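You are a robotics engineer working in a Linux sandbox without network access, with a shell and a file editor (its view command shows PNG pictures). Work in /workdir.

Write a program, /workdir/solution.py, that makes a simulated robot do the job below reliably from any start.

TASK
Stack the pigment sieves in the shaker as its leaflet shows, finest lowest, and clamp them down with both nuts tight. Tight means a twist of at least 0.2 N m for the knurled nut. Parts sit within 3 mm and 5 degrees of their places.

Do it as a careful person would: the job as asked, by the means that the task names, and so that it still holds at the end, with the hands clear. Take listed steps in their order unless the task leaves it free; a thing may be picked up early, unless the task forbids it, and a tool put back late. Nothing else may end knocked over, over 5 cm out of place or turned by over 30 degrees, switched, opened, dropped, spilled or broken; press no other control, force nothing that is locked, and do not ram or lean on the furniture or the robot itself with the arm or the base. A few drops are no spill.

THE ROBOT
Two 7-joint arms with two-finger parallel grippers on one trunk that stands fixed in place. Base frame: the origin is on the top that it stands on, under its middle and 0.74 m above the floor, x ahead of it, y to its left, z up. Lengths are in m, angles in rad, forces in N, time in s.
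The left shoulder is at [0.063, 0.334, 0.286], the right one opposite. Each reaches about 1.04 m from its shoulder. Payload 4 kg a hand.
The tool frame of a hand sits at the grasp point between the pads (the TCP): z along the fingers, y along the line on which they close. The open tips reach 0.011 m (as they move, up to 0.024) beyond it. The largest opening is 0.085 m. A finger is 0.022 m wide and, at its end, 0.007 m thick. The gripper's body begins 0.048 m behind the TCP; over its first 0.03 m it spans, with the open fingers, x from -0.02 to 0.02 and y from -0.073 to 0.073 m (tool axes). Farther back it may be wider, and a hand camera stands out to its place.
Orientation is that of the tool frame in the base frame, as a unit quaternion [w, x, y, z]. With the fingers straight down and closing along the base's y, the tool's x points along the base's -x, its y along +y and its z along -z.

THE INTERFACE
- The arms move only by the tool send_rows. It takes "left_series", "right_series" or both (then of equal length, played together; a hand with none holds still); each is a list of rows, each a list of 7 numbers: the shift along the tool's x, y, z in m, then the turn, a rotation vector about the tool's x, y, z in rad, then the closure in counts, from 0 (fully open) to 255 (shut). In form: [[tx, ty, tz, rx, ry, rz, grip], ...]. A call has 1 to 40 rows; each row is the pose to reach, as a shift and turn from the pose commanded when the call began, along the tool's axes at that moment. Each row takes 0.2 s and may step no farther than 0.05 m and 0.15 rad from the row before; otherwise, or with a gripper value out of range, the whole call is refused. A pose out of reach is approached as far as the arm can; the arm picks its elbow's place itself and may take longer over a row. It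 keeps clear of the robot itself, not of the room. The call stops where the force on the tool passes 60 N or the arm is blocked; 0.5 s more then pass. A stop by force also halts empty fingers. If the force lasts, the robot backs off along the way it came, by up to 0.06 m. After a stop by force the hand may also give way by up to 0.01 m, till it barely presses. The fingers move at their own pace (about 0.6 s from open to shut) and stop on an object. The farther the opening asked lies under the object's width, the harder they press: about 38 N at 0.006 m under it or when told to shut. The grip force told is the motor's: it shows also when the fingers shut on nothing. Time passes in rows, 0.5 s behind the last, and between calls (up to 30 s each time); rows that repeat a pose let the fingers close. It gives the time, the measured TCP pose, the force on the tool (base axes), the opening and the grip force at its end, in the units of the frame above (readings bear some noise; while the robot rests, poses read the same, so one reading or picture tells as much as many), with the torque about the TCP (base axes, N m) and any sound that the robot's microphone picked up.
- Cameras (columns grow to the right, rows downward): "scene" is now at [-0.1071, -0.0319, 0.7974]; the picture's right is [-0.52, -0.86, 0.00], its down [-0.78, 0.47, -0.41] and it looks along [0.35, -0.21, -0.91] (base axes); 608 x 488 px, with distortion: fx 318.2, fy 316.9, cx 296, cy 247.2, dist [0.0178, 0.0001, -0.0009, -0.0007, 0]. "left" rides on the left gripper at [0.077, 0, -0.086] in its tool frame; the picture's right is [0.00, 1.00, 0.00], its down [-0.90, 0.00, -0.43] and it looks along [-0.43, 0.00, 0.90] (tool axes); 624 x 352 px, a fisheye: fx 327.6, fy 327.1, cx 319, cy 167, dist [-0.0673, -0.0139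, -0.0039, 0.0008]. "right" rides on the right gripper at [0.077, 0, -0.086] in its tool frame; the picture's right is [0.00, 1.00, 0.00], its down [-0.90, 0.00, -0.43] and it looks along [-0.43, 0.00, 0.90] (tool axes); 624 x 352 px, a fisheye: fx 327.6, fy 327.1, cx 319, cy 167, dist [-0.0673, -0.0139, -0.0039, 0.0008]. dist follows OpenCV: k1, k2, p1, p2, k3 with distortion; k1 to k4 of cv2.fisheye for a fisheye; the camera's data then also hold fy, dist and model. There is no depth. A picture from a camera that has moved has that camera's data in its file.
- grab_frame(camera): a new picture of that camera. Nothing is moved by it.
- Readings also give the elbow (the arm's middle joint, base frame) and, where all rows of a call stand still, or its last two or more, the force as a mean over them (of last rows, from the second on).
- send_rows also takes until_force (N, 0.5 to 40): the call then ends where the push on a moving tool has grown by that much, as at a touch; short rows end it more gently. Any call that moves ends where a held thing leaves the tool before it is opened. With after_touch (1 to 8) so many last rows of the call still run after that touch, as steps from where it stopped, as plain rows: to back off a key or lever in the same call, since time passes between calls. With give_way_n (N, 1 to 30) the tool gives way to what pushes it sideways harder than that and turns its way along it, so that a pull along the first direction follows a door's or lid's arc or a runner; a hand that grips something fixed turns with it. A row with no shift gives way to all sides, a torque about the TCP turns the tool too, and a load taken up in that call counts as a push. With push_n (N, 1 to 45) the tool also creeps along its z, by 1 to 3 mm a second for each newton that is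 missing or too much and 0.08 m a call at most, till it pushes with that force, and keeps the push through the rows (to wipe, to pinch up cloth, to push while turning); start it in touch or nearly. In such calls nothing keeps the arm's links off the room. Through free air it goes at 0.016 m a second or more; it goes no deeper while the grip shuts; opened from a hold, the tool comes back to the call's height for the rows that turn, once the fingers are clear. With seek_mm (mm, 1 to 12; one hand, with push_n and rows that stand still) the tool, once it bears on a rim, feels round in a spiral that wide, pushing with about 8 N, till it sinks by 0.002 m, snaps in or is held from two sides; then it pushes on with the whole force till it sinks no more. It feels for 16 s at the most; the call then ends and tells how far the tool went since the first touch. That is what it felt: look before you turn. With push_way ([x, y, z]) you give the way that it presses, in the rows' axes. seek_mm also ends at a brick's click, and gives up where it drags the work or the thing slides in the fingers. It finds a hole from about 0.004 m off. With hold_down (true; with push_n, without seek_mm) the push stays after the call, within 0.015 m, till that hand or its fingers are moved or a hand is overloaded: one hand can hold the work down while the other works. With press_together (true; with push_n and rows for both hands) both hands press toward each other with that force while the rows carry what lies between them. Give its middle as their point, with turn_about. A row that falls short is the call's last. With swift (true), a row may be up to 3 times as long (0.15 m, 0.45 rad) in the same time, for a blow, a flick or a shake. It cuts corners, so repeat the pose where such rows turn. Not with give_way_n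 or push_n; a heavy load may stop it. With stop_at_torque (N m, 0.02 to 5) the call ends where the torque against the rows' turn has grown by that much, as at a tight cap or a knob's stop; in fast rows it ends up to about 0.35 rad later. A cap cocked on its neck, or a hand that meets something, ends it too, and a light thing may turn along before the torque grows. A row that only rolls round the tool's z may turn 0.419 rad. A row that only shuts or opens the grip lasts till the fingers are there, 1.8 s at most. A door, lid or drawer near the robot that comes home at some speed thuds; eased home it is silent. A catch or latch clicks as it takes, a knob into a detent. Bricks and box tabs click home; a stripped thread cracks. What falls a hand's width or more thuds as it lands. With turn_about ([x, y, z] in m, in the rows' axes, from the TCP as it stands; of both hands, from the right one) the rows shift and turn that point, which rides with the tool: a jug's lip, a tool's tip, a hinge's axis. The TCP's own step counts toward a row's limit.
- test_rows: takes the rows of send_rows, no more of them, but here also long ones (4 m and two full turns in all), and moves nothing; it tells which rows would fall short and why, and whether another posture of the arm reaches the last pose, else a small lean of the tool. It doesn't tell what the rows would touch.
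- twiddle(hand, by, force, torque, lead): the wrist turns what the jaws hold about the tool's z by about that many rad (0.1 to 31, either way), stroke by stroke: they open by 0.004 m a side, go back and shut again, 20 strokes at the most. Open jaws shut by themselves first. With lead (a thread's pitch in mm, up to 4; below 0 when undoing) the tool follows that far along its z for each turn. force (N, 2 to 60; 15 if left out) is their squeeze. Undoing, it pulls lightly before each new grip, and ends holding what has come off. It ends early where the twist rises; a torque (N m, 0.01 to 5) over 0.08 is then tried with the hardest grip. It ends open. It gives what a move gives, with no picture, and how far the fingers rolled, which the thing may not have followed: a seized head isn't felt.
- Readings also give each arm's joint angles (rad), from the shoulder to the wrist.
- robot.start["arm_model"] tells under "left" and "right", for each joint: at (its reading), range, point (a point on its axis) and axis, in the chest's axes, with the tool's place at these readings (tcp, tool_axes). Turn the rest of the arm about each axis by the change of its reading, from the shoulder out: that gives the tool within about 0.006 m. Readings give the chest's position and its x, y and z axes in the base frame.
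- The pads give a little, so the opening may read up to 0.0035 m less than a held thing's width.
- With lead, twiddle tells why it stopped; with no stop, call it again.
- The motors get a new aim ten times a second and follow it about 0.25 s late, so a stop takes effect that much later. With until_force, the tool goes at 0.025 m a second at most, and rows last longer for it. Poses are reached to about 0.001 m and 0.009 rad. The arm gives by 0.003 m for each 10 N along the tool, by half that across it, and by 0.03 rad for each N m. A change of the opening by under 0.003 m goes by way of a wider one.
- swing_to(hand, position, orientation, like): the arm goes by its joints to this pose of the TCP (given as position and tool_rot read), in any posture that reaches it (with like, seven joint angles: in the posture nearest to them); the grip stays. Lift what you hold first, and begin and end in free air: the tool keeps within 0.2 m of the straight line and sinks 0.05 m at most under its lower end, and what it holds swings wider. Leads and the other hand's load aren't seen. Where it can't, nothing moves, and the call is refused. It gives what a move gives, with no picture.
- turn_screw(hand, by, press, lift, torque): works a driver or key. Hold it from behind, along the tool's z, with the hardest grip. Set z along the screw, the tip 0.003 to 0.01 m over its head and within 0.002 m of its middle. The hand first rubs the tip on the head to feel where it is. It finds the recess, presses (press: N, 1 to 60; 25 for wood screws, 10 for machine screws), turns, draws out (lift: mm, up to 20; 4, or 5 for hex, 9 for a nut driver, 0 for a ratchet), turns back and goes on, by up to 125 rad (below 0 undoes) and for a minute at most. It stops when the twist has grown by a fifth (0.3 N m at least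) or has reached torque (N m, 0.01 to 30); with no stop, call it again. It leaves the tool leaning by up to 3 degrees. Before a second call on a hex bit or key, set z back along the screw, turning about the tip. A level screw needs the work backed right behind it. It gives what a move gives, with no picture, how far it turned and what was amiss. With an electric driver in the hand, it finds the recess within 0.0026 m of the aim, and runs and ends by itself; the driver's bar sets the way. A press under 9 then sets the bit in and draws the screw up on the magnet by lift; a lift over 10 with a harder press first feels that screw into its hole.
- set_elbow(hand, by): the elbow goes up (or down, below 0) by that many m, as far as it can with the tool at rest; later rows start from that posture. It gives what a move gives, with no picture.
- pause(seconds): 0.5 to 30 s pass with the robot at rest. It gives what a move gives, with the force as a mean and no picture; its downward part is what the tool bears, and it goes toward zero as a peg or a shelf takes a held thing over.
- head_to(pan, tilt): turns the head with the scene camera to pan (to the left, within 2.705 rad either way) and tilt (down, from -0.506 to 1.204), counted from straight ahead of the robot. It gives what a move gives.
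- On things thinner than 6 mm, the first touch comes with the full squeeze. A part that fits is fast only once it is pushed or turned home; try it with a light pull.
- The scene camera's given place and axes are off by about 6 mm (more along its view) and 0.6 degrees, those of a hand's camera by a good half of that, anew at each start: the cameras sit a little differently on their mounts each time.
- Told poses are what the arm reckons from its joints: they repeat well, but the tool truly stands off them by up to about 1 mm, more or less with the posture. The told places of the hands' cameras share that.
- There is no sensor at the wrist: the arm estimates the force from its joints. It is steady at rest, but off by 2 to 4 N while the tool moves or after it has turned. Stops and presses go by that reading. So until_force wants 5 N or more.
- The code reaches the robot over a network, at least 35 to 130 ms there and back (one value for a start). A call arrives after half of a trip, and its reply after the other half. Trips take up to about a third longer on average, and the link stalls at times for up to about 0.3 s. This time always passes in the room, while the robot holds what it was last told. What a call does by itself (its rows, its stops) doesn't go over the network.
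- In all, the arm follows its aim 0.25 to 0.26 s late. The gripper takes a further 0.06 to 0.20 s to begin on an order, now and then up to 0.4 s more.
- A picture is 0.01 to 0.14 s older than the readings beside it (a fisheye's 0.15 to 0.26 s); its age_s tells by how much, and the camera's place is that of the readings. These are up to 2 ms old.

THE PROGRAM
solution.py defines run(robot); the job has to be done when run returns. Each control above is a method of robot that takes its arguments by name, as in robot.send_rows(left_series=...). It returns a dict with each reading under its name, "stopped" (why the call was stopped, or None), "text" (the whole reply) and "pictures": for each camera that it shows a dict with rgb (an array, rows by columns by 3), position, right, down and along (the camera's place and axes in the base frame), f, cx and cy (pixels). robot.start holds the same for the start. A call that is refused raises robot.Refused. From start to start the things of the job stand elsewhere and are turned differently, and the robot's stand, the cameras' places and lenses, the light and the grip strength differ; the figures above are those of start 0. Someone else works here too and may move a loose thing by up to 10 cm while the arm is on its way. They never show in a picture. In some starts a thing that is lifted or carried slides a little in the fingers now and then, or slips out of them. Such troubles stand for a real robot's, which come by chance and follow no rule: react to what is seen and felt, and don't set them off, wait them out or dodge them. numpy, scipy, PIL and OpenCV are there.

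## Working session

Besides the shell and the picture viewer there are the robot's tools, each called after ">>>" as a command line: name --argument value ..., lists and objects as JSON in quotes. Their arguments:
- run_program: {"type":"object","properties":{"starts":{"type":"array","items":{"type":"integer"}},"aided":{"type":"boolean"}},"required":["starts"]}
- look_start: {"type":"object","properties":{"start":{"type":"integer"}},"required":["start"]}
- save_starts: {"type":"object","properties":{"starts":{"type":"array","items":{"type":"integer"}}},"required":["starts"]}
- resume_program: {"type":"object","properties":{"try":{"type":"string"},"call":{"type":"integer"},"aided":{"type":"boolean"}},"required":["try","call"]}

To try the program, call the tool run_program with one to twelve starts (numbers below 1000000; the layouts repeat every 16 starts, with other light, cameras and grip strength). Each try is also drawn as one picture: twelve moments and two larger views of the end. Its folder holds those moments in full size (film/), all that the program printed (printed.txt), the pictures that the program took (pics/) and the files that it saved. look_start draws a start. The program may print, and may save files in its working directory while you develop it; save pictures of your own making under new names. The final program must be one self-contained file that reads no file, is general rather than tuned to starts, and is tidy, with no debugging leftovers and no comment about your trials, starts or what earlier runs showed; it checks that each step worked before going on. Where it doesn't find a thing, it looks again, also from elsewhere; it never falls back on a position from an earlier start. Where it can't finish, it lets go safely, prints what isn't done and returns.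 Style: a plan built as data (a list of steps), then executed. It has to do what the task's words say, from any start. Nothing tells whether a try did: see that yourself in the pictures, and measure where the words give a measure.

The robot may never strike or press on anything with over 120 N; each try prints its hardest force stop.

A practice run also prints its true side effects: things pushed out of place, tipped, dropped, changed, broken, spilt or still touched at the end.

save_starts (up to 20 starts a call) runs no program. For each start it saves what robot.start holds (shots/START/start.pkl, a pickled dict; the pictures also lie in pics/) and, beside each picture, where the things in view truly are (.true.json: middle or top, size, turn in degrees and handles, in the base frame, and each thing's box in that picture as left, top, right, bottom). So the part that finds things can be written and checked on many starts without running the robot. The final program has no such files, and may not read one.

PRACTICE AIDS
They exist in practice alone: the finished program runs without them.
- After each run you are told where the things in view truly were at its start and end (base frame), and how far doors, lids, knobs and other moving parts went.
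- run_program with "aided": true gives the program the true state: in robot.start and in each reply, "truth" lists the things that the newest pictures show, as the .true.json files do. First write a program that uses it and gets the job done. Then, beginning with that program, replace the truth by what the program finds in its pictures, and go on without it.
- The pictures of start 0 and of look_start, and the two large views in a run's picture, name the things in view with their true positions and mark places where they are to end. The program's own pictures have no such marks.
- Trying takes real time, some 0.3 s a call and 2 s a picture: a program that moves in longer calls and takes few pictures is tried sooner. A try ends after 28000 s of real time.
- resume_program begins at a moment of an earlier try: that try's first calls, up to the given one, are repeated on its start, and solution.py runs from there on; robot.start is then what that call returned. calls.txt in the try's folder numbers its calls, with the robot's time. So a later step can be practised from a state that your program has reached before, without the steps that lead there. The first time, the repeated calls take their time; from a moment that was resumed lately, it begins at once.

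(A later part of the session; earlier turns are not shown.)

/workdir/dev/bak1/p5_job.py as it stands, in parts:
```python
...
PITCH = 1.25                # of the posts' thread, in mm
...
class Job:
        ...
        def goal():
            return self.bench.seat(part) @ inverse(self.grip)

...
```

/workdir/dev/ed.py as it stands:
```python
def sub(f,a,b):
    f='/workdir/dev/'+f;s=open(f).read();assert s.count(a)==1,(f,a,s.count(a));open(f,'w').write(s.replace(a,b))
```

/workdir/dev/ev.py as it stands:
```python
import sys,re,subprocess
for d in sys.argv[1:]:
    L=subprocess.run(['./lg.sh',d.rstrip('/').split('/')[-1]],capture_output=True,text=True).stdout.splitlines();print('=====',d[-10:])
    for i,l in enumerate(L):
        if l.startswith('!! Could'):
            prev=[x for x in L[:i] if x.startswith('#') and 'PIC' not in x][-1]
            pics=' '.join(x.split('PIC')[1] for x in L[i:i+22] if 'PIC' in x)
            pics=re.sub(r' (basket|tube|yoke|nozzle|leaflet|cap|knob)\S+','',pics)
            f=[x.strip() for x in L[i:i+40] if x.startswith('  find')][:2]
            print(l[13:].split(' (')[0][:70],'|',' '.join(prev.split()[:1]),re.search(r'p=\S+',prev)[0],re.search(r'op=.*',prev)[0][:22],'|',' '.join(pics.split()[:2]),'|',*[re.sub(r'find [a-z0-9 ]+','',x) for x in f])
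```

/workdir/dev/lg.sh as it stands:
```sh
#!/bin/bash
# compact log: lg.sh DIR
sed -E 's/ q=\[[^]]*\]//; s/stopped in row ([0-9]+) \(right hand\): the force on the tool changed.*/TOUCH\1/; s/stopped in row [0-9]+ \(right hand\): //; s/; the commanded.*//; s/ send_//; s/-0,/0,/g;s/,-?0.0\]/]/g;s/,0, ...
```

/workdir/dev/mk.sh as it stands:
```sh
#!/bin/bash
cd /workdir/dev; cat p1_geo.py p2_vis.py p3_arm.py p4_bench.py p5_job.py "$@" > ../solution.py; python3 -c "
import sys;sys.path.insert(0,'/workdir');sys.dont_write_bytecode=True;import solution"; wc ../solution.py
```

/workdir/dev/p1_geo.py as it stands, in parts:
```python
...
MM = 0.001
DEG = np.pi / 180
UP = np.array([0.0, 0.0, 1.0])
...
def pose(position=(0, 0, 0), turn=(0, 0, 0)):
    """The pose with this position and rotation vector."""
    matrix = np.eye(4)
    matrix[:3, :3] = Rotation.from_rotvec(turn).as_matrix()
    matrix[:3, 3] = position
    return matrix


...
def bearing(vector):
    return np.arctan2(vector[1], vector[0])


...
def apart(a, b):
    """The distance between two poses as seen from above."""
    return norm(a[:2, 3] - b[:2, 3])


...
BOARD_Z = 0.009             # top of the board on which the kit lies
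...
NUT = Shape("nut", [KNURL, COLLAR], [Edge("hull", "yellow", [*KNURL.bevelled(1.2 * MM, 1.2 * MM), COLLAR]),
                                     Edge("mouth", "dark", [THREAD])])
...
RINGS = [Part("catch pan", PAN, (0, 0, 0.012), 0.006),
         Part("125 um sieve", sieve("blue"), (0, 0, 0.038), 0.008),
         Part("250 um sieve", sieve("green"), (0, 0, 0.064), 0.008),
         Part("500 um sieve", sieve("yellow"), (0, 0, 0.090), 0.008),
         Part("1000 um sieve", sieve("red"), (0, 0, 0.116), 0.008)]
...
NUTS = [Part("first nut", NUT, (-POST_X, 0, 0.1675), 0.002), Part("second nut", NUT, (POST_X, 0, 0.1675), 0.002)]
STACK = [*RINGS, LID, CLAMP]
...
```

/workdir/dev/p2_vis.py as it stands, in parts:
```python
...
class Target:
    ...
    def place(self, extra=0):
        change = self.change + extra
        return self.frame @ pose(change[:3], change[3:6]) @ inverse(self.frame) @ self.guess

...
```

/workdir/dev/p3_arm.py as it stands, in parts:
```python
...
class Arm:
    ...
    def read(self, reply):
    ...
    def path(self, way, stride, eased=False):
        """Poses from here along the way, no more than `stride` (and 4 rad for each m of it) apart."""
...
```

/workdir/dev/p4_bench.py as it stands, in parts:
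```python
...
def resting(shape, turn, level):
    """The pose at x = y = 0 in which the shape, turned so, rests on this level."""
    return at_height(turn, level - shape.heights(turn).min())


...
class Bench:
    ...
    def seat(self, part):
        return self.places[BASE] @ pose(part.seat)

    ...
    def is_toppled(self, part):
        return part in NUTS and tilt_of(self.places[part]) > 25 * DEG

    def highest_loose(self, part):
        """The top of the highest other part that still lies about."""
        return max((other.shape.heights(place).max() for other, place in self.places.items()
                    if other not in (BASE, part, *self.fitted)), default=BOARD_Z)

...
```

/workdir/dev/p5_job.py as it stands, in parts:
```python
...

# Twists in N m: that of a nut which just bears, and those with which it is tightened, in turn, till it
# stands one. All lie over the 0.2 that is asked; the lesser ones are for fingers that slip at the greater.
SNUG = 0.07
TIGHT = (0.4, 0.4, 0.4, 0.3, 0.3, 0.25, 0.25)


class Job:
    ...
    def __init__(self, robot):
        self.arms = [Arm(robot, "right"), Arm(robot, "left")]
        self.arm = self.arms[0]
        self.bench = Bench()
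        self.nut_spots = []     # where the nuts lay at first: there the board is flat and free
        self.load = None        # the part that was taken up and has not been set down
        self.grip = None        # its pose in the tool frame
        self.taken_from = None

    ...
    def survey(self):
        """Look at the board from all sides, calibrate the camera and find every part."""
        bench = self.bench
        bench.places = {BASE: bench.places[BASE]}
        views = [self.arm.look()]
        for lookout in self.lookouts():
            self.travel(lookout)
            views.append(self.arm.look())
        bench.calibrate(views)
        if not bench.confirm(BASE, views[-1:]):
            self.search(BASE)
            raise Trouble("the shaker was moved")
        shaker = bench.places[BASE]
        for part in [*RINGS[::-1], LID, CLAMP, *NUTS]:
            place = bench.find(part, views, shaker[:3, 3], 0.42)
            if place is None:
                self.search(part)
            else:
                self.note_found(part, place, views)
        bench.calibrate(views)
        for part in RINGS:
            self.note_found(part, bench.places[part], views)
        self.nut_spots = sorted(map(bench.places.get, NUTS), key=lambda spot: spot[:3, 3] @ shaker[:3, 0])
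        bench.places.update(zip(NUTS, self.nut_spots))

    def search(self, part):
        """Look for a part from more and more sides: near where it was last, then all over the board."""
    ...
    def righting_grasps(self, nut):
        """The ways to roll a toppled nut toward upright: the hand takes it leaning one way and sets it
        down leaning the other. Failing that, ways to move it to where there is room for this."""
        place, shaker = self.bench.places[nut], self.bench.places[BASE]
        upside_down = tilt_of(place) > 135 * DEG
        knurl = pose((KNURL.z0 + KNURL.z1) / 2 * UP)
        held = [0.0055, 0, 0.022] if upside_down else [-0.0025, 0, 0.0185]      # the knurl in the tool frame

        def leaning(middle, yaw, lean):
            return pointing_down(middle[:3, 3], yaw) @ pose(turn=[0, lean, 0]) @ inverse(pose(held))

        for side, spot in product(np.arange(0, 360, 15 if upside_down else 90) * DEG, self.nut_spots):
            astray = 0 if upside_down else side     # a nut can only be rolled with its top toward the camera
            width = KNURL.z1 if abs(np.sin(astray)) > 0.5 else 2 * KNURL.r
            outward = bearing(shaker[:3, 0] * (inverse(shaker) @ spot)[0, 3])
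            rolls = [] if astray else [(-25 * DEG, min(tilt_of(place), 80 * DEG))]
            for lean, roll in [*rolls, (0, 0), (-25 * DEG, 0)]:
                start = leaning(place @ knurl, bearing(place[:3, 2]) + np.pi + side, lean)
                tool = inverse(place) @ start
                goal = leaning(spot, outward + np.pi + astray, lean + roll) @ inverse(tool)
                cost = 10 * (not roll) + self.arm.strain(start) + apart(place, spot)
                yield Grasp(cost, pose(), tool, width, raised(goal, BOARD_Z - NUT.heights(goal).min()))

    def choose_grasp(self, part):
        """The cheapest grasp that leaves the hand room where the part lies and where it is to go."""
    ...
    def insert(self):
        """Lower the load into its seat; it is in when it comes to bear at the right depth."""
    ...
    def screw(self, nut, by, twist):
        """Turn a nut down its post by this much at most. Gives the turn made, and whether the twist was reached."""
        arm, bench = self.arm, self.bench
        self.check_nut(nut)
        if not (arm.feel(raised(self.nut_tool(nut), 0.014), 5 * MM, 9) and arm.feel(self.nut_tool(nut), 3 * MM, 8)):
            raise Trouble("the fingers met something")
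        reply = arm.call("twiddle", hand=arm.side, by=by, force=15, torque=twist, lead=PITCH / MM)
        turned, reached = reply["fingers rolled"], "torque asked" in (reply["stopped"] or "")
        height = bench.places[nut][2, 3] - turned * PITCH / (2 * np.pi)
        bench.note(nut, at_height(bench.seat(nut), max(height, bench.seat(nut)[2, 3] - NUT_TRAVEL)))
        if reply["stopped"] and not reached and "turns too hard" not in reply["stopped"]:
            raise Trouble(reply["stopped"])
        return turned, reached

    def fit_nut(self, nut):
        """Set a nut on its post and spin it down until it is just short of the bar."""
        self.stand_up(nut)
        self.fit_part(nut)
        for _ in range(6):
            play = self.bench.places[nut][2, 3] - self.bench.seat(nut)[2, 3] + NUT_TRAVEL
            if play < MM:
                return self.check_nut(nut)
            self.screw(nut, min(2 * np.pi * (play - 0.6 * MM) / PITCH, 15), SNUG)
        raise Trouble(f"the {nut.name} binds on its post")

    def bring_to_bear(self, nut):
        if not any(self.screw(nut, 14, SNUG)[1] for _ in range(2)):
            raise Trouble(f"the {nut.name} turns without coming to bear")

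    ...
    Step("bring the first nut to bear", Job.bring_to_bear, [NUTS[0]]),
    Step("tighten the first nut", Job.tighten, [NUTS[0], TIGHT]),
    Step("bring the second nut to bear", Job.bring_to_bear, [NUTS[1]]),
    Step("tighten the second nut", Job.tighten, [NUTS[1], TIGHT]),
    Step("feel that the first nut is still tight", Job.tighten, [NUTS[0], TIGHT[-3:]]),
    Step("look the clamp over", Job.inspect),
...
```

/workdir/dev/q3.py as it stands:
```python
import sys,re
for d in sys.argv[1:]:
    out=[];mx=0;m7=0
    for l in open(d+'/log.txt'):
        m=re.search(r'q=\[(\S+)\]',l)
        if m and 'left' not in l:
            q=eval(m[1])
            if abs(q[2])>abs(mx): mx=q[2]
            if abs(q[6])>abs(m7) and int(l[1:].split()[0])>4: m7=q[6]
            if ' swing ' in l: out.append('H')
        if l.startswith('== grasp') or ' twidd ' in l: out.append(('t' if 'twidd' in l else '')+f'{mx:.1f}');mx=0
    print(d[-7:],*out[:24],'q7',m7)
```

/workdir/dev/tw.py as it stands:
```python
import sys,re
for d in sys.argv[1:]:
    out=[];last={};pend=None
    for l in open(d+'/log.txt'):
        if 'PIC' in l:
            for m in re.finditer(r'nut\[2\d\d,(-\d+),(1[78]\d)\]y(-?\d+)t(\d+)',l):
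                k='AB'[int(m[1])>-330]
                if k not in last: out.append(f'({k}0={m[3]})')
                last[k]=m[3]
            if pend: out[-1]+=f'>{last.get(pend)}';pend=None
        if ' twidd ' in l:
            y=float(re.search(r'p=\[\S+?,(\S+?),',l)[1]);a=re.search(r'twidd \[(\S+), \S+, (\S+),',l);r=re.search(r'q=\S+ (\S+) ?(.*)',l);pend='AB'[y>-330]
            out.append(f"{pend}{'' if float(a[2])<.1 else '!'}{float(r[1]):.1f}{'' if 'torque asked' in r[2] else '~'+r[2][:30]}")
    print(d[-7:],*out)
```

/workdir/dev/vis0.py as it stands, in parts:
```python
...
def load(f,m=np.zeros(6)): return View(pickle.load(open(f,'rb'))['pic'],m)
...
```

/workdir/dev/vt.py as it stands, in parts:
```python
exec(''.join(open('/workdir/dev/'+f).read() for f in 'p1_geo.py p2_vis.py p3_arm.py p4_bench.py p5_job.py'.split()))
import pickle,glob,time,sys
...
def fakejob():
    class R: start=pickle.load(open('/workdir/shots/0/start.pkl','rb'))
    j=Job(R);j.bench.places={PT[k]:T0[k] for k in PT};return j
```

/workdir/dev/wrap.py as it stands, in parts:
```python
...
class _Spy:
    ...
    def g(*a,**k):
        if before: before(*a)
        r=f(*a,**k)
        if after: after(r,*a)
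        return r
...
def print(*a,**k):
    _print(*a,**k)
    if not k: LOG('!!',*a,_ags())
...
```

```bash
cd /workdir/dev; sed -i "s/{'' if float(a\[2\])<.1 else '!'}/{'' if float(a[2])<.1 else '!'+a[2][2:]+':'}/; s/'~'+r\[2\]\[:30\]/'~'+r[2][-8:-4]/" tw.py; python3 tw.py ../runs/024_*; grep -h "## probe" ../runs/024_*/log.txt | cut -c9-150; python3 q3.py ../runs/024_* | cut -c1-200; python3 ev.py ../runs/024_*
```

```text
start11 (A0=-90) A15.0~>131 A14.7~>11 (B0=-90) B15.0~>132 B14.7~>12 A8.8>-130 A!4:4.0~>85 A!4:4.0~>85 A!4:4.0~>85 A!3:3.1>85 A!3:0.4>85 B0.3>-1 B!4:4.0~>131 B!4:2.4~0.25>-30 B!4:4.0~>-61 B!3:4.0~>-61 B!3:4.0~>-61 B!25:4.0~>-61 B!25:0.8>-61 A!3:0.7>86
start15 (A0=-91) A15.0~>130 A14.7~>9 (B0=-90) B15.0~>130 B14.7~>10 A8.6>-133 A!4:3.1>65 A!4:0.0>66 B0.2>-5 B!4:4.0~>126 B!4:2.5>-61 B!4:0.0>-62 A!3:0.0>65
start16 (A0=-91) A15.0~>130 A14.7~>9 (B0=-90) B15.0~>131 B14.7~>10 A9.5>-177 A!4:2.1>86 A!4:0.7>86 B2.7>-166 B!4:4.0~>-61 B!4:0.8>-61 A!3:0.4>86
start17
start18 (A0=-91) A15.0~>130 A14.7~>7 (B0=-94) B15.0~>126 B14.7~>5 A8.0>-111 A!4:2.5>87 A!4:0.4>86 B0.0>-3 B!4:4.0~>128 B!4:3.1>-65 B!4:0.0>-65 A!3:0.4>86
start20 (A0=-90) A15.0~>131 A14.7~>10 (B0=-87) B15.0~>136 B14.7~>16 A8.4>-102 A!4:1.6~0.23>99 A!4:1.1>65 A!4:3.1>65 A!3:0.0>65 B1.7>-94 B!4:4.0~>20 B!4:2.7>-59 B!4:4.0~>-59 B!3:0.7>-58 A!3:0.0>66
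start21 (A0=-90) A15.0~>131 A14.7~>10 (B0=-89) B15.0~>132 B14.7~>11 A8.3>-97 A!4:4.0~>85 A!4:4.0~>85 A!4:0.8>85 B3.5>-176 B!4:4.0~>-61 B!4:4.0~>-61 B!4:4.0~>-61 B!3:0.8>-61 A!3:0.4>86
_start8 (A0=-98) A15.0~>121 A14.7~>-8 (B0=-89) B15.0~>132 B14.7~>10 A7.8>-110 A!4:1.3~0.23>117 A!4:1.8>87 A!4:4.0~>87 A!3:0.4>87 B0.2>13 B!4:4.0~>115 B!4:4.0~>-61 B!4:4.0~>-61 B!3:4.0~>-61 B!3:0.8>-60 A!3:0.4>88
 first nut [85.0, 85.0, 85.0] [0.26, 0.25] [(90.0, [0.271, -0.33, 0.094])] 21.0 
 second nut [-61.0, -61.0, -61.0] [0.0, -0.01] [(90.0, [0.271, -0.33, 0.094])] 21.1 
 first nut [65.0, 65.0, 65.0] [-0.01, 0.25] [(89.0, [0.271, -0.331, 0.094])] 39.9 ]
 second nut [-62.0, -62.0, -62.0] [-0.06, -0.1] [(89.0, [0.271, -0.33, 0.094])] 39.5 ]
 first nut [86.0, 85.0, 85.0] [0.35, 0.49] [(90.0, [0.271, -0.33, 0.094])] 37.9 ]
 second nut [-61.0, -61.0, -61.0] [-0.1, 0.0] [(90.0, [0.271, -0.33, 0.094])] 38.5 ]
 first nut [86.0, 86.0, 86.0] [0.53, 0.53] [(89.0, [0.271, -0.33, 0.094])] 37.7 ]
 second nut [-66.0, -66.0, -66.0] [-0.04, -0.04] [(89.0, [0.271, -0.33, 0.094])] 37.5 ]
 first nut [65.0, 65.0, 65.0] [0.08, 0.07] [(90.0, [0.272, -0.33, 0.094])] 26.9 ]
 second nut [-58.0, -59.0, -59.0] [0.05, -0.01] [(90.0, [0.272, -0.33, 0.094])] 27.2 ]
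 first nut [85.0, 85.0, 85.0] [0.27, 0.38] [(90.0, [0.271, -0.33, 0.094])] 25.7 ]
 second nut [-61.0, -61.0, -61.0] [0.05, -0.09] [(90.0, [0.271, -0.33, 0.094])] 25.9 ]
 first nut [87.0, 87.0, 87.0] [0.33, 0.33] [(90.0, [0.272, -0.33, 0.094])] 27.6 
 second nut [-60.0, -60.0, -60.0] [-0.24, -0.21] [(90.0, [0.272, -0.33, 0.094])] 27.6 
start11 H 1.1 -0.4 -0.4 0.2 0.2 -0.4 -0.4 0.1 t0.3 t0.3 0.2 t-0.3 t-0.3 t0.3 t0.3 t0.3 t0.3 t0.3 t0.2 t0.2 t-0.1 t-0.1 t-0.1 q7 -2.67
start15 H -0.6 H -0.8 H -0.8 0.3 0.3 0.3 0.3 0.3 -0.3 H 0.7 -0.2 t-0.2 t0.2 0.2 t-0.3 t-0.3 t0.3 t0.3 t0.2 t0.2 q7 -2.68
start16 H 1.2 -0.6 H H -0.6 H -0.7 -0.5 -0.2 -0.2 -0.6 H -0.5 0.2 t0.4 t0.3 0.2 t-0.3 t-0.3 t0.3 t0.2 t0.3 t0.3 q7 -2.68
start17 H 0.7 -0.6 H -0.6 0.2 0.2 -0.4 -0.4 H 0.6 -0.2 -0.2 0.3 0.5 0.3 -0.3 -0.3 -0.4 H -1.0 H -0.5 0.1 q7 2.97
start18 H 0.9 -0.3 -0.3 0.3 0.4 0.4 0.4 0.6 0.6 H t0.8 t0.2 0.2 -0.4 t-0.4 t-0.3 t0.3 t0.3 t0.3 t0.3 t-0.1 t-0.1 t-0.1 q7 -2.69
start20 H 0.9 -0.4 -0.4 0.4 0.4 0.4 0.4 0.4 0.3 H H 0.7 t0.4 t0.3 0.3 -0.3 t-0.3 t-0.3 t0.3 t0.3 t0.3 t0.3 t0.3 q7 -2.7
start21 H -0.6 -0.7 H -0.7 0.3 0.2 -0.3 -0.3 0.2 t0.4 t0.3 0.3 t-0.3 t-0.3 t0.3 t0.3 t0.3 t0.2 t0.2 t-0.2 t-0.2 t-0.2 t-0.1 q7 -2.67
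_start8 H 0.7 -0.4 -0.4 -0.2 -0.2 -0.5 -0.5 0.0 t0.2 t0.3 0.2 t-0.3 t-0.3 t0.3 t0.2 t0.3 t0.3 t0.3 t0.3 t-0.1 t-0.1 t-0.1 t-0.1 q7 -2.67
===== 24_start11
===== 24_start15
fit the 125 um sieve: the fingers met something.  | #59 p=[353.2,-563.6,65.6] op=30.0 g=0  TOUCH7 | sieve[411,-567,26]y113t0 | [410.2,-568.5,9.0]y-0.2t0.0 [0.94]
fit the clamp bar: it slipped out of the fingers.  | #187 p=[415.7,-330.9,78.6] op=0.0 g=3   | bar[415,-330,23]y90t0 | [415.1,-330.7,19.0]y90.0t0.0 [0.47, 0.49, 0.72, 0.98]
===== 24_start16
fit the catch pan: the fingers met something.  | #28 p=[242.3,-84.4,66.2] op=30.5 g=0  TOUCH6 | pan[187,-108,26]y88t0 | [187.8,-108.2,9.0]y0.0t0.0 [1.0]
===== 24_start17
fit the clamp bar: injected drop.  | #163 p=[415.6,-331.4,204.0] op=38.5 g=0   |  | [415.6,-330.3,19.0]y90.0t0.0 [0.59, 0.63, 0.65, 0.96]
screw on the first nut: the fingers missed the first nut.  | #206 p=[391.0,-474.1,36.0] op=40.0 g=0   | nut[310,-460,17]y-73t0 | [309.8,-460.1,9.0]y-0.2t0.0 [0.59, 0.61, 0.77, 1.0]
screw on the first nut: injected drop.  | #233 p=[377.1,-449.6,115.6] op=33.7 g=0   | nut[333,-419,21]y115t90 | [326.4,-421.9,21.7]y114.1t90.0 [0.58, 0.59, 0.87, 0.89] [389.6,-194.4,33.7]y175.6t90.0 [0.59, 0.6, 0.62, 0.75]
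screw on the first nut: the first nut does not come to stand upright. | #355 p=[399.3,-107.8,225.8] op=85.1 g=0   | nut[390,-190,67]y162t0 | [271.0,-330.4,9.0]y90.0t0.0 [0.48, 0.63, 1.0]
screw on the first nut: the place is out of reach.  | #370 p=[393.1,-187.0,90.1] op=23.7 g=36   | nut[396,-184,32]y163t0 | [271.0,-330.4,9.0]y90.0t0.0 [0.48, 0.63, 1.0]
screw on the first nut: the first nut does not sit right in the finger | #398 p=[399.2,-183.0,89.3] op=25.2 g=36   | nut[396,-183,32]y162t0 | [270.8,-330.1,9.0]y90.0t0.0 [0.5, 0.64, 1.0]
screw on the first nut: the place is out of reach.  | #422 p=[399.5,-182.3,89.9] op=25.2 g=35   | nut[435,-171,17]y43t180 | [271.0,-330.4,9.0]y90.0t0.0 [0.49, 0.6, 1.0]
===== 24_start18
fit the 500 um sieve: the 500 um sieve does not sit in its place. | #114 p=[306.5,-260.0,225.0] op=85.2 g=0   | sieve[268,-330,90]y91t0 sieve[267,-330,151]y89t0 |
screw on the second nut: it slipped out of the fingers.  | #260 p=[361.3,-270.4,191.3] op=0.0 g=28  the held  | nut[361,-259,17]y-94t0 | [360.3,-258.7,9.0]y-0.0t0.0 [0.62, 0.63, 0.74, 1.0]
===== 24_start20
fit the 125 um sieve: injected drop.  | #55 p=[396.0,-334.3,106.2] op=14.8 g=0   | sieve[360,-363,27]y97t2 | [362.1,-363.3,11.2]y0.3t5.0 [0.65, 0.98]
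screw on the first nut: injected drop.  | #210 p=[360.6,-390.2,151.5] op=35.3 g=0   | nut[362,-391,17]y-90t0 | [362.1,-390.7,9.0]y0.0t0.0 [0.62, 0.63, 0.75, 0.98]
screw on the second nut: injected drop.  | #279 p=[380.1,-263.4,111.8] op=35.3 g=0   | nut[361,-264,17]y-88t0 | [361.2,-264.3,9.0]y-0.0t0.0 [0.59, 0.61, 0.78, 1.0]
===== 24_start21
===== 024_start8
```

```bash
cd /workdir/dev && ./lg.sh 024_start17 | awk '/^#233 /,/^#425 /' | grep -v "pause\|PIC$" | grep -v "^#[0-9]* t=.*\] p=.*g=[0-9]* *$" | sed -E 's/ (basket|tube|yoke|nozzle|leaflet|cap|knob)\S+//g' | cut -c1-190
```

```text
!! Could not screw on the first nut: injected drop. 
#238 PIC nut[333,-419,21]y115t90
  find first nut [326.4,-421.9,21.7]y114.1t90.0 [0.58, 0.59, 0.87, 0.89]
== grasp first nut [0.0,0.0]y0.0t0.0 [-10.1,15.7,10.0]y-155.0t90.0 -> [390.8,-196.3,21.7]y-180.0t90.0
  confirm first nut True [326.2,-423.0,21.7]y116.8t90.0 (a=0.74 d=[-0.2,-1.1,0,0,0,2.7]) (a=0.73 d=[-0.6,0.6,-0.8,-2.1,1.9,0.4])
#254 PIC nut[335,-418,56]y117t90
  grip [-2.5,10.0,18.5]y180.0t90.0 (a=0.49 d=[0,-0.5,0.9,0,0])
#256 t=480.2 [16, 6] p=[400.9,-185.9,52.1] F=[-0.9,0.1,0.6] op=14.8 g=36  TOUCH8
#261 PIC nut[390,-186,36]y180t90
  find first nut [389.6,-194.4,33.7]y175.6t90.0 [0.59, 0.6, 0.62, 0.75]
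== grasp first nut [0.0,0.0]y0.0t0.0 [-0.0,18.5,12.5]y-156.3t90.0 -> [390.8,-196.3,21.7]y-180.0t90.0
  confirm first nut True [390.3,-194.6,33.7]y179.6t90.0 (a=0.84 d=[0.8,-0.2,0,0,0,4.0]) (a=0.84 d=[0.2,0.5,1.3,-1.0,-0.6,0.9])
#276 PIC nut[390,-186,70]y180t90
  grip [-12.5,0.0,18.5]y-90.0t90.0 (a=0.94 d=[0,0,0.2,0,0])
#278 t=522.0 [16, 6] p=[390.5,-183.9,51.9] F=[-0.6,0.2] op=23.7 g=37  TOUCH9
#283 PIC nut[390,-187,36]y-179t90
  find first nut [390.4,-196.0,33.7]y2.1t90.0 [0.66, 0.67, 0.75, 0.76]
== grasp first nut [0.0,0.0]y0.0t0.0 [2.5,-18.5,10.0]y-0.0t90.0 -> [390.8,-196.3,21.7]y0.0t90.0
  confirm first nut True [391.0,-195.7,33.7]y-3.8t90.0 (a=0.55 d=[0.6,0.3,0,0,0,-5.9]) (a=0.61 d=[3.6,0.2,9.2,5.6,0.4,2.6])
#298 PIC nut[390,-185,71]y176t91
  grip [2.7,8.7,19.8]y0.0t90.2 (a=0.54 d=[5.1,-0.4,-6.2,0.2,0.7]) (a=0.27 d=[0,-0.8,0.4,0,0])
#300 t=569.6 [16, 6] p=[388.2,-187.4,51.3] F=[-0.5,0.5,1.6] op=14.8 g=36  TOUCH10
#305 PIC nut[384,-187,36]y180t90
  find first nut [384.7,-195.8,33.7]y-0.5t90.0 [0.71, 0.78, 0.79, 0.8]
== grasp first nut [0.0,0.0]y0.0t0.0 [-2.5,18.5,10.0]y-180.0t90.0 -> [390.8,-196.3,21.7]y-180.0t90.0
  confirm first nut True [384.1,-195.3,33.7]y-178.7t90.0 (a=0.61 d=[-0.6,0.4,0,0,0,1.8]) (a=0.58 d=[2.4,-0.1,5.6,-1.5,0.3])
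#320 PIC nut[383,-185,71]y-178t90
  grip [-2.5,10.0,18.5]y180.0t90.0 (a=0.61 d=[0,-1.0,-0.2,0,0])
#322 t=614.0 [16, 6] p=[393.3,-186.2,52.0] F=[0.6,0.3,0.4] op=15.2 g=36  TOUCH9
#327 PIC nut[390,-186,36]y-179t90
  find first nut [388.3,-194.5,33.7]y168.9t90.0 [0.66, 0.67, 0.68, 0.85]
== grasp first nut [0.0,0.0]y0.0t0.0 [0.0,15.7,20.1]y-90.0t115.0 -> [390.8,-188.0,10.3]y-180.0t10.0
  confirm first nut True [390.0,-195.4,33.7]y179.7t90.0 (a=0.77 d=[1.7,-0.9,0,0,0,10.8]) (a=0.68 d=[1.1,6.6,3.4,14.2,-0.1,1.2])
#342 PIC nut[390,-186,71]y-180t90
  grip [-11.6,0.0,22.7]y-90.0t115.0 (a=0.71 d=[0.2,0.1,0.5,0,-5.2]) (a=0.62 d=[0,0,-0.3,0,0])
#344 t=660.4 [16, 6] p=[390.7,-199.9,46.4] F=[0.0,0.1,1.1] op=23.7 g=36  TOUCH8
#352 PIC nut[391,-190,32]y157t0
  find first nut [391.2,-189.7,42.4]y0.2t175.6 [0.67, 0.73, 0.75, 0.91]
!! Could not screw on the first nut: the first nut does not come to stand upright. (a=0.35 d=[0.2,3.7]) (a=0.16 d=[-1.5,-2.6,0,0,0,-1.3])
== grasp first nut [0.0,0.0]y0.0t0.0 [3.6,1.1,-12.4]y41.9t23.1 -> [391.5,-196.0,24.6]y169.5t102.2
  confirm first nut True [390.8,-190.7,42.4]y89.9t175.6 (a=0.59 d=[-0.3,-1.0]) (a=0.70 d=[-0.1,1.1,-1.8,-9.2,2.4])
#371 PIC nut[390,-190,67]y162t0
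  grip [-0.8,0.5,19.2]y-40.7t5.2 (a=0.63 d=[-3.1,-0.3,5.9,-1.0,-18.5]) (a=0.32 d=[0,0.1,-0.1,0,0])
!! Could not screw on the first nut: the place is out of reach. 
#379 PIC nut[396,-184,32]y163t0
  find shaker [271.0,-330.4,9.0]y90.0t0.0 [0.48, 0.63, 1.0]
== grasp first nut [0.0,0.0]y0.0t0.0 [1.9,2.3,-12.5]y68.8t21.3 -> [391.2,-196.0,24.9]y176.6t103.8
  confirm first nut True [396.9,-183.6,41.6]y90.2t170.3 (a=0.19 d=[-0.2,2.7]) (a=0.72 d=[6.7,4.7,3.9,-4.0,4.8])
== grasp first nut [0.0,0.0]y0.0t0.0 [0.2,0.5,-12.7]y69.4t15.3 -> [390.8,-195.7,26.0]y172.7t109.7
  confirm first nut True [396.6,-183.3,41.6]y90.2t170.3 (a=0.69 d=[-0.3,0.3]) (a=0.72 d=[-0.1,0.1,-0.5,-1.4,1.6])
#399 PIC nut[396,-184,66]y163t0
!! Could not screw on the first nut: the first nut does not sit right in the fingers. (a=0.63 d=[-3.9,-0.3,7.4,-0.2,-10.3]) (a=0.38 d=[0,0.3,0.3,0,0])
#402 t=775.3 [16, 6] p=[399.9,-182.3,54.8] F=[-1.0,-0.4,-0.1] op=25.2 g=35  TOUCH16
#407 PIC nut[396,-183,32]y162t0
  find shaker [270.8,-330.1,9.0]y90.0t0.0 [0.5, 0.64, 1.0]
== grasp first nut [0.0,0.0]y0.0t0.0 [0.1,0.4,-12.7]y69.7t15.0 -> [390.8,-195.7,26.1]y172.8t110.0
  confirm first nut True [397.7,-183.0,42.4]y89.9t170.0 (a=0.72 d=[0.3,0.2]) (a=0.76 d=[0.3,0.1,0.1,-0.4,0.7])
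#423 PIC nut[396,-184,67]y162t1
  grip [-1.3,0.1,19.8]y-69.7t4.4 (a=0.66 d=[-4.4,-0.4,8.1,-0.2,-10.6]) (a=0.38 d=[0,0.5,-0.3,0,0])
!! Could not screw on the first nut: the place is out of reach. 
```

```bash
cd /workdir/dev && ./lg.sh 024_start18 | awk '/^#68 /,/^#150 /' | grep -v "pause\|PIC$" | sed -E 's/ (basket|tube|yoke|nozzle|leaflet|cap|knob)\S+//g; s/ t=\S+//' | cut -c1-150
```

```text
  confirm 250 um sieve True [260.7,-190.4,9.0]y77.0t0.0 (a=0.75 d=[-0.1,0]) (a=0.92 d=[0,-0.2,-1.6,1.2,-1.3])
#70 [8, 9] p=[295.2,-198.0,81.0] F=[1.3,0.7,0.5] op=30.0 g=0  
#71 [7, 8] p=[295.9,-198.3,54.2] F=[0.7,-0.3,0.2] op=30.0 g=0  
#72 [5, 6] p=[296.2,-198.6,45.8] F=[-0.4,0.2,-0.9] op=30.0 g=0  
#73 [1] p=[296.2,-198.6,45.8] F=[-0.8,0.8,-0.7] op=4.0 g=34  
#74 [4] p=[295.7,-198.4,104.7] F=[-0.4,-1.1,-2.7] op=4.0 g=35  
#76 PIC sieve[261,-191,84]y78t0
  grip [-0.0,-35.7,37.0]y-0.0t180.0 (a=0.85 d=[0,0.2,-0.8,0,0])
#77 [20] p=[306.6,-330.0,139.5] F=[1.0,0.8,-1.6] op=4.0 g=34  
#79 PIC sieve[271,-330,119]y91t0
  grip [-0.0,-35.7,37.0]y-0.0t180.0 (a=0.75 d=[0,0.4,0.3,0,0])
  confirm shaker True [270.8,-330.3,9.0]y90.0t0.0 (a=1.00 d=[-0.2,-0.5])
#80 [3, 8] p=[306.2,-330.3,127.7] F=[0.8,0.3,0.2] op=4.0 g=35  
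#81 [4, 6] p=[306.8,-330.2,121.8] F=[-1.4,-0.5,0.1] op=4.0 g=34  
#82 [9, 6] p=[306.7,-330.5,109.7] F=[0.7,-0.4,-0.3] op=4.0 g=34  TOUCH9
#83 [1] p=[306.7,-330.5,109.7] F=[0.2,-0.4,0.5] op=30.0 g=0  
#84 [3] p=[305.7,-330.1,159.7] F=[-0.2,-0.7,-2.1] op=30.0 g=0  
#86 PIC sieve[271,-330,90]y91t0
  confirm shaker True [270.7,-330.2,9.0]y90.0t0.0 (a=1.00 d=[0,0.2])
  confirm 250 um sieve True [270.6,-330.3,73.0]y90.0t0.0 (a=0.73 d=[-0.2,0.1]) (a=0.89 d=[-0.1,-0.1,-1.3,1.5,-0.9])
== grasp 500 um sieve [0.0,0.0]y0.0t0.0 [0.0,-35.7,37.0]y180.0t180.0 -> [270.7,-330.2,99.0]y90.0t0.0
#87 [1] p=[306.1,-330.1,159.9] F=[0.1,-0.4,-2.3] op=30.0 g=0  
#88 [40] p=[275.9,-467.4,120.8] F=[0.2,-0.1,-0.7] op=30.0 g=0  
  confirm 500 um sieve True [241.0,-474.7,9.0]y103.0t0.0 (a=0.84 d=[0.2,0.4]) (a=0.93 d=[0.4,-0.6,0.5,-1.5,-1.0])
#91 [8, 9] p=[275.8,-467.0,81.0] F=[-0.1,0.4,0.4] op=30.0 g=0  
#92 [7, 8] p=[275.6,-466.7,53.6] F=[0.7,0.2,-0.2] op=30.0 g=0  
#93 [4, 6] p=[276.0,-467.0,45.7] F=[-1.5,0.6,-0.9] op=30.0 g=0  
#94 [1] p=[276.0,-467.1,45.7] F=[-1.0,0.0,-0.5] op=4.0 g=34  
#95 [4] p=[275.3,-466.4,104.3] F=[0.4,0.2,-3.6] op=4.0 g=34  
#97 PIC sieve[240,-474,84]y103t0
  grip [-0.0,35.7,37.0]y180.0t180.0 (a=0.98 d=[0,0])
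#98 [24] p=[306.3,-329.9,165.7] F=[1.4,0.5,-2.9] op=4.0 g=34  
#100 PIC sieve[271,-330,146]y90t0
  grip [-0.0,35.7,37.0]y180.0t180.0 (a=0.84 d=[0,-0.4,-0.3,0,0])
  confirm shaker True [270.8,-330.3,9.0]y90.0t0.0 (a=1.00 d=[0,-0.2])
#101 [3, 8] p=[306.5,-330.8,154.0] F=[-0.5,2.5,0.7] op=4.0 g=34  
#102 [4, 6] p=[306.8,-329.9,146.8] F=[0.7,-1.6,-1.7] op=4.0 g=35  
#103 [9, 6] p=[306.7,-330.3,136.0] F=[-0.9,0.5,1.0] op=4.0 g=34  TOUCH9
#104 [1] p=[306.7,-330.3,135.9] F=[-0.6,0.5,0.1] op=30.0 g=0  
#105 [3] p=[306.7,-330.1,185.7] F=[-1.6,0.3,-1.0] op=30.0 g=0  
#107 PIC pan[270,-330,38]y90t0 sieve[269,-330,64]y90t0 sieve[269,-331,90]y91t0 sieve[268,-331,116]y90t0
  confirm shaker True [271.2,-330.2,9.0]y90.1t0.0 (a=1.00 d=[0.4,0.2])
  confirm 500 um sieve True [267.9,-330.6,99.0]y90.0t0.0 (a=0.86 d=[-2.9,-0.2]) (a=0.88 d=[-0.2,-1.1,0.1,-2.1,0.7])
#108 [9] p=[309.4,-399.3,225.1] F=[-1.2,1.6,-0.2] op=30.0 g=0  
#109 [1] p=[309.4,-399.2,225.1] F=[-1.5,1.6,0.2] op=85.2 g=0  
#112 [25] p=[306.5,-259.9,225.0] F=[-1.8,-0.7,-0.8] op=85.2 g=0  
#113 [1] p=[306.4,-260.0,224.9] F=[-1.6,-0.3,-0.6] op=85.2 g=0  
  find 500 um sieve [267.6,-330.4,99.0]y-0.1t0.0 [0.13, 0.14, 0.81, 0.87]
  front 500 um sieve [267.6,-330.4,99.0]y90.0t0.0
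!! Could not fit the 500 um sieve: the 500 um sieve does not sit in its place. (a=0.81 d=[0,-0.1]) (a=0.87 d=[0.8,0.5,0.3,1.2,-1.9])
#116 [1] p=[306.5,-260.0,225.0] F=[-1.6,-0.1,-0.7] op=85.2 g=0  
== grasp 500 um sieve [0.0,0.0]y0.0t0.0 [0.0,-35.7,37.0]y-0.0t180.0 -> [271.2,-330.2,99.0]y90.1t0.0
#117 [1] p=[306.5,-260.0,225.0] F=[-1.5,-0.2,-0.7] op=30.4 g=0  
#118 [8] p=[303.5,-330.7,211.6] F=[-1.8,-0.3,1.0] op=30.4 g=0  
  confirm 500 um sieve True [267.8,-330.3,99.0]y90.0t0.0 (a=0.81 d=[0.2,0.1]) (a=0.96 d=[0.2,1.1,0.6,3.5,-0.8])
#121 [9, 9] p=[303.5,-330.3,170.6] F=[-0.3,0.7,0.5] op=30.4 g=0  
#122 [7, 8] p=[304.2,-330.4,143.7] F=[-0.1,-0.3,0.5] op=30.4 g=0  
#123 [4, 6] p=[303.6,-330.1,136.3] F=[-0.3,0.5,-1.0] op=30.4 g=0  
#124 [1] p=[303.6,-330.1,136.3] F=[0.2,0.8,-0.5] op=4.0 g=34  
#125 [2] p=[303.2,-330.3,171.9] F=[-0.4,-0.8,-3.8] op=4.0 g=34  
#127 PIC sieve[268,-330,90]y91t0 sieve[267,-330,151]y89t0
  grip [-0.0,-35.7,37.0]y-0.0t180.0 (a=0.77 d=[0,0.3,0.3,0,0])
#128 [2] p=[306.9,-330.0,166.0] F=[-0.5,0.4,-1.0] op=4.0 g=34  
#130 PIC sieve[271,-330,145]y90t0
  grip [-0.0,-35.7,37.0]y-0.0t180.0 (a=0.74 d=[0,0.1,0.6,0,0])
  confirm shaker True [270.8,-330.3,9.0]y90.0t0.0 (a=1.00 d=[-0.4,-0.1,0,0,0,-0.1])
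#131 [4, 8] p=[306.0,-330.5,153.3] F=[1.2,-0.8,0.1] op=4.0 g=34  
#132 [4, 6] p=[307.0,-330.4,147.3] F=[-1.1,1.2,-1.3] op=4.0 g=34  
#133 [9, 6] p=[307.1,-329.7,144.2] F=[-0.6,-0.6,0.3] op=4.0 g=34  TOUCH4
#134 [6, 10] p=[306.7,-330.4,166.3] F=[1.4,-0.2,-3.1] op=4.0 g=34  
#136 PIC sieve[271,-331,146]y90t0
  grip [-0.0,-35.7,37.0]y-0.0t180.0 (a=0.72 d=[0,0.2,0.2,0,0])
  confirm shaker True [270.9,-330.4,9.0]y90.0t0.0 (a=1.00 d=[0.1,-0.2])
#137 [4, 8] p=[305.0,-330.1,153.8] F=[0.7,-0.2,0.7] op=4.0 g=34  
#138 [4, 6] p=[306.0,-330.7,146.9] F=[-0.4,-1.0,0.2] op=4.0 g=34  
#139 [9, 6] p=[306.0,-330.5,136.5] F=[-1.0,0.8,0.1] op=4.0 g=34  TOUCH8
#140 [1] p=[306.0,-330.5,136.4] F=[-0.6,0.8,-0.4] op=30.0 g=0  
#141 [3] p=[305.5,-330.5,186.3] F=[0.0,0.2,-0.8] op=30.0 g=0  
#143 PIC sieve[269,-330,90]y90t0 sieve[270,-331,116]y90t0
  confirm shaker True [270.8,-330.4,9.0]y89.9t0.0 (a=1.00 d=[0,0.1,0,0,0,-0.1])
  confirm 500 um sieve True [270.3,-330.2,99.0]y90.0t0.0 (a=0.82 d=[-0.6,0.2]) (a=0.94 d=[0.5,1.0,0.8,3.1,-1.2])
== grasp 1000 um sieve [0.0,0.0]y0.0t0.0 [0.0,-35.7,37.0]y-0.0t180.0 -> [270.8,-330.4,125.0]y89.9t0.0
#144 [1] p=[305.4,-330.6,186.1] F=[-0.5,0.2,-0.3] op=30.0 g=0  
#145 [18] p=[368.6,-102.6,121.3] F=[0.2,0.5,-0.9] op=30.0 g=0  
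  confirm 1000 um sieve True [335.5,-90.1,9.0]y69.0t0.0 (a=0.78 d=[-0.3,0]) (a=0.94 d=[0,0,-1.1,1.4,-1.2])
#148 [9, 9] p=[368.9,-102.7,81.0] F=[-1.2,-0.7,1.2] op=30.0 g=0  
#149 [7, 8] p=[369.1,-103.1,54.2] F=[1.4,0.5,-0.8] op=30.0 g=0  
#150 [5, 6] p=[369.5,-102.9,45.7] F=[-0.3,-0.5,0.9] op=30.0 g=0  
```

```bash
cd /workdir/dev && cat > cv.py <<'EOF'
import sys,re
for d in sys.argv[1:]:
    out=[]
    for l in open(d+'/log.txt'):
        if 'PIC' in l:
            for m in re.finditer(r'(cover|bar|base)\[(2\d\d),(-3\d+),(1[67]\d|94)\]y(-?\d+)t(\d+)',l):
                out.append(f"{m[1][0] if m[1]!='base' else 'S'}{int(m[2])-271},{int(m[3])+330}")
        if ' twidd ' in l:
            y=float(re.search(r'p=\[\S+?,(\S+?),',l)[1]);a=re.search(r'twidd \[(\S+), \S+, (\S+),',l)
            out.append('AB'[y>-330]+('' if float(a[2])<.1 else '!'))
    print(d[-7:],*out)
EOF
python3 cv.py ../runs/024_*; python3 - <<'EOF'
import pickle,glob
f=sorted(glob.glob('/workdir/runs/024_start21/*.pkl'))[-1]
for t in pickle.load(open(f,'rb'))['truth']:
    if t['name'] in('sieve cover','clamp bar','knurled nut','sieve shaker base'): print(t)
EOF
```

```text
start11 c0,0 b0,0 c-1,0 b0,-1 A c-1,-1 S0,-1 A b-1,-1 S-1,-1 B b-1,0 B A c-1,-1 b0,-1 A! c0,-1 A! c0,-1 A! A! c-1,-1 A! B b0,-1 B! b1,-1 B! c0,-1 b1,-1 B! B! B! b1,-1 B! B! A!
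start15 c0,0 b1,-1 c0,-1 b0,-1 A S0,-1 A B B b1,-1 A c0,-2 b1,-1 A! A! S0,-1 B B! c0,-2 b1,-1 B! c0,-1 b1,-1 S0,0 B! A! c0,-2
start16 c0,0 b0,0 A b0,-1 A B B A c0,-1 b0,-1 A! A! B b1,-1 B! c0,-1 b1,-1 B! A!
start17 c1,0 b0,0
start18 c0,0 b0,-1 b0,-1 A A B B b0,0 A c0,-1 b1,-1 A! c1,-1 A! B B! b1,-1 B! c1,-1 b1,-1 B! A! b1,-1 S0,0
start20 c1,-1 c1,0 b1,0 b0,-1 A A c1,-2 B b0,0 B A c1,-2 b0,-1 A! c1,-2 b1,-1 A! A! b1,-1 S1,0 A! B B! c2,-2 b1,-1 B! B! B! A!
start21 c1,0 b1,0 A c1,-1 b1,-1 A S0,-1 B B A c1,-1 b1,-1 A! c1,-2 A! A! B B! c1,-1 b1,-1 B! B! c2,-1 b1,-1 B! A!
_start8 c1,0 b0,0 b0,-1 A c1,-1 b0,0 A B c1,-1 B c1,0 A c1,-1 b0,-1 A! b1,-1 A! A! c1,-2 b1,-1 A! B B! c2,-1 b1,-1 B! c2,-1 b1,-1 B! B! S1,0 B! A!
{'name': 'sieve cover', 'centre': [0.273, -0.331, 0.168], 'size': [0.076, 0.076, 0.034], 'yaw': 93.0, 'tilt': 0, 'foot_top_z': [0.151, 0.186]}
{'name': 'clamp bar', 'centre': [0.272, -0.331, 0.165], 'size': [0.15, 0.028, 0.008], 'yaw': 89.0, 'tilt': 0, 'foot_top_z': [0.161, 0.17]}
{'name': 'knurled nut', 'centre': [0.271, -0.39, 0.176], 'size': [0.026, 0.026, 0.015], 'yaw': 85.0, 'tilt': 0, 'foot_top_z': [0.169, 0.184]}
{'name': 'knurled nut', 'centre': [0.272, -0.27, 0.177], 'size': [0.026, 0.026, 0.015], 'yaw': -61.0, 'tilt': 0, 'foot_top_z': [0.17, 0.185]}
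{'name': 'sieve shaker base', 'centre': [0.271, -0.33, 0.094], 'size': [0.16, 0.1, 0.169], 'yaw': 90.0, 'tilt': 0, 'foot_top_z': [0.009, 0.179]}
```

```bash
cd /workdir/dev && cat > /tmp/e2.py <<'EOF'
import sys;sys.path.insert(0,'/workdir/dev')
from ed import sub
sub('p4_bench.py','''    def highest_loose(self, part):
''','''    def is_vacant(self, spot, part):
        return all(apart(spot, place) > 0.07 for other, place in self.places.items() if other is not part)

    def highest_loose(self, part):
''')
sub('p5_job.py','''        self.nut_spots = []     # where the nuts lay at first: there the board is flat and free
''','''        self.spots = []         # where the rings and nuts lay at first: there the board is flat
''')
sub('p5_job.py','''        self.nut_spots = sorted(map(bench.places.get, NUTS), key=lambda spot: spot[:3, 3] @ shaker[:3, 0])
        bench.places.update(zip(NUTS, self.nut_spots))
''','''        nuts = sorted(map(bench.places.get, NUTS), key=lambda place: place[:3, 3] @ shaker[:3, 0])
        bench.places.update(zip(NUTS, nuts))
        self.spots = [bench.places[part] for part in RINGS + NUTS]
''')
sub('p5_job.py','''        for side, spot in product(np.arange(0, 360, 15 if upside_down else 90) * DEG, self.nut_spots):
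''','''        vacant = [spot for spot in self.spots if self.bench.is_vacant(spot, nut)]
        for side, spot in product(np.arange(0, 360, 15 if upside_down else 90) * DEG, vacant):
''')
sub('p5_job.py','''# Twists in N m: that of a nut which just bears, and those with which it is tightened, in turn, till it
# stands one. All lie over the 0.2 that is asked; the lesser ones are for fingers that slip at the greater.
SNUG = 0.07
TIGHT = (0.4, 0.4, 0.4, 0.3, 0.3, 0.25, 0.25)
''','''# Twists in N m. A nut is tight from 0.2 on. It is drawn down with twice that; fingers that slip
# before they get there prove it tight with the lesser twists.
BINDING, BEARING = 0.07, 0.15
DRAWING, PROVING = (0.4, 0.4, 0.4), (0.3, 0.3, 0.25, 0.25, 0.22, 0.22)
''')
sub('p5_job.py','''min(2 * np.pi * (play - 0.6 * MM) / PITCH, 15), SNUG)''','''min(2 * np.pi * (play - 0.6 * MM) / PITCH, 15), BINDING)''')
sub('p5_job.py','''self.screw(nut, 14, SNUG)[1] for _ in range(2)''','''self.screw(nut, 14, BEARING)[1] for _ in range(2)''')
sub('p5_job.py','''reply["fingers rolled"], ''','''reply.get("fingers rolled", 0), ''')
sub('p5_job.py','[NUTS[0], TIGHT]),','[NUTS[0], DRAWING + PROVING]),')
sub('p5_job.py','[NUTS[1], TIGHT]),','[NUTS[1], DRAWING + PROVING]),')
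sub('p5_job.py','[NUTS[0], TIGHT[-3:]]),','[NUTS[0], PROVING]),')
EOF
python3 /tmp/e2.py; grep -n "spot" p2_vis.py p4_bench.py p5_job.py | cut -c1-150; cat t19.py
```

```text
p2_vis.py:290:def spot(view, shape, stances, middle, radius, clear):
p4_bench.py:41:    def is_vacant(self, spot, part):
p4_bench.py:42:        return all(apart(spot, place) > 0.07 for other, place in self.places.items() if other is not part)
p4_bench.py:92:                    guesses += [guess for guess in spot(view, part.shape, stances, middle, radius, clear)
p5_job.py:43:        self.spots = []         # where the rings and nuts lay at first: there the board is flat
p5_job.py:148:        self.spots = [bench.places[part] for part in RINGS + NUTS]
p5_job.py:188:        vacant = [spot for spot in self.spots if self.bench.is_vacant(spot, nut)]
p5_job.py:189:        for side, spot in product(np.arange(0, 360, 15 if upside_down else 90) * DEG, vacant):
p5_job.py:192:            outward = bearing(shaker[:3, 0] * (inverse(shaker) @ spot)[0, 3])
p5_job.py:197:                goal = leaning(spot, outward + np.pi + astray, lean + roll) @ inverse(tool)
p5_job.py:198:                cost = 10 * (not roll) + self.arm.strain(start) + apart(place, spot)
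exec(open('vt.py').read())
j=fakejob();b=j.bench;j.nut_spots=[T0['nutR'],T0['nutL']]
def ps(T): return f"[{T[0,3]*1e3:.0f},{T[1,3]*1e3:.0f},{T[2,3]*1e3:.1f}]y{bearing(T[:3,0])/DEG:.0f}t{tilt_of(T)/DEG:.0f}"
def low(tool,op): return min(apply(tool,s.corners())[:,2].min() for s in finger_solids(op))*1e3-9, min(apply(tool,s.corners())[:,2].min() for s in HAND_BODY)*1e3-9
j.arm.move=lambda *w:print('   way',len(w),*[ps(x) for x in w])
for p in STACK+NUTS[:1]:
    t=time.time();g=j.choose_grasp(p);print(p.name,ps(g.turn),ps(g.tool),round(time.time()-t,1))
    j.load=p;j.grip=inverse(g.tool);j.arm.opening=HOLDS[p.shape.kind].width;pl=b.places[p]
    j.arm.aim=raised(pl@g.turn@g.tool,max(b.highest_loose(p)+HEADROOM-pl[2,3],.035));j.carry(raised(g.goal@g.tool,p.entry+HOVER))
    b.places[p]=b.seat(p);b.fitted.add(p)
n=NUTS[1]
for xy in ((.367,-.293),(.391,-.186),(.34,-.3)):
  for turn in [pose(turn=[np.pi,0,0])]+[pose(turn=a*DEG*UP)@pose(turn=[0,np.pi/2,0]) for a in (0,90,180,270)]:
    b.places[n]=pose([*xy,0])@resting(NUT,turn,BOARD_Z);print(xy,'top',b.places[n][:3,2])
    for k in range(4):
        if not b.is_toppled(n): break
        try: g=j.choose_grasp(n)
        except Trouble as e: print('  ',e);break
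        s=b.places[n]@g.tool;e=g.goal@g.tool
        print('   ',ps(s),np.array(low(s,.0255)),'->',ps(e),np.array(low(e,.0255)),ps(g.goal))
        up=g.goal[:3,2]
        if tilt_of(g.goal)<.5: break
        turn=pose(turn=[np.pi,0,0]) if up[2]<-.7 else pose(turn=bearing(up)*UP)@pose(turn=[0,np.pi/2,0])
        b.places[n]=pose([*g.goal[:2,3],0])@resting(NUT,turn,BOARD_Z)
```

```bash
cd /workdir/dev && python3 - <<'EOF'
from ed import sub
sub('p2_vis.py','def spot(view,','def glimpses(view,')
sub('p4_bench.py','for guess in spot(view,','for guess in glimpses(view,')
EOF
cat > t20.py <<'EOF'
exec(open('vt.py').read())
j=fakejob();b=j.bench;j.spots=[b.places[p] for p in RINGS+NUTS]
for p in STACK: b.places[p]=b.seat(p);b.fitted.add(p)
n=NUTS[0]
for xy in ((.367,-.39),(.391,-.474),(.335,-.419),(.335,-.38),(.31,-.395),(.27,-.43),(.32,-.36)):
  row=[];t0=time.time()
  lvl=BOARD_Z+(.012 if abs(xy[0]-.271)<.05 and abs(xy[1]+.33)<.08 else 0)
  for turn in [pose(),pose(turn=[np.pi,0,0])]+[pose(turn=a*DEG*UP)@pose(turn=[0,np.pi/2,0]) for a in (0,45,90,135,180,225,270,315)]:
    b.places[n]=pose([*xy,0])@resting(NUT,turn,lvl)
    b.places[n]=pose(-.01*b.places[n][:3,2]*[1,1,0])@b.places[n];s=''
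    for k in range(5):
        try: g=j.choose_grasp(n)
        except Trouble as e: s+='X';break
        if not b.is_toppled(n): s+='.';break
        up=g.goal[:3,2];s+=str(int(np.argmin([apart(g.goal,x) for x in j.spots])))
        turn=pose() if up[2]>.8 else pose(turn=[np.pi,0,0]) if up[2]<-.7 else pose(turn=bearing(up)*UP)@pose(turn=[0,np.pi/2,0])
        b.places[n]=pose([*g.goal[:2,3],0])@resting(NUT,turn,BOARD_Z)
    row.append(s)
  print(xy,*row,round(time.time()-t0),flush=True)
EOF
./mk.sh >/dev/null; timeout 560 python3 t20.py
```

```text
(0.367, -0.39) . 55. 5. 5. 15. 55. 55. 55. 5. 5. 1
(0.391, -0.474) . 55. 5. 5. 5. 55. 55. 5. 5. 5. 1
(0.335, -0.419) . 55. 5. 15. 15. 55. 55. 55. 55. 5. 6
(0.335, -0.38) . X 5. X 15. X 55. X 55. X 45
(0.31, -0.395) . 55. 5. 15. 15. 55. 55. 55. 35. 5. 23
(0.27, -0.43) . 55. 15. X 55. X 35. X 5. X 12
(0.32, -0.36) . 55. 5. 25. 25. 55. 55. 55. 55. 5. 30
```

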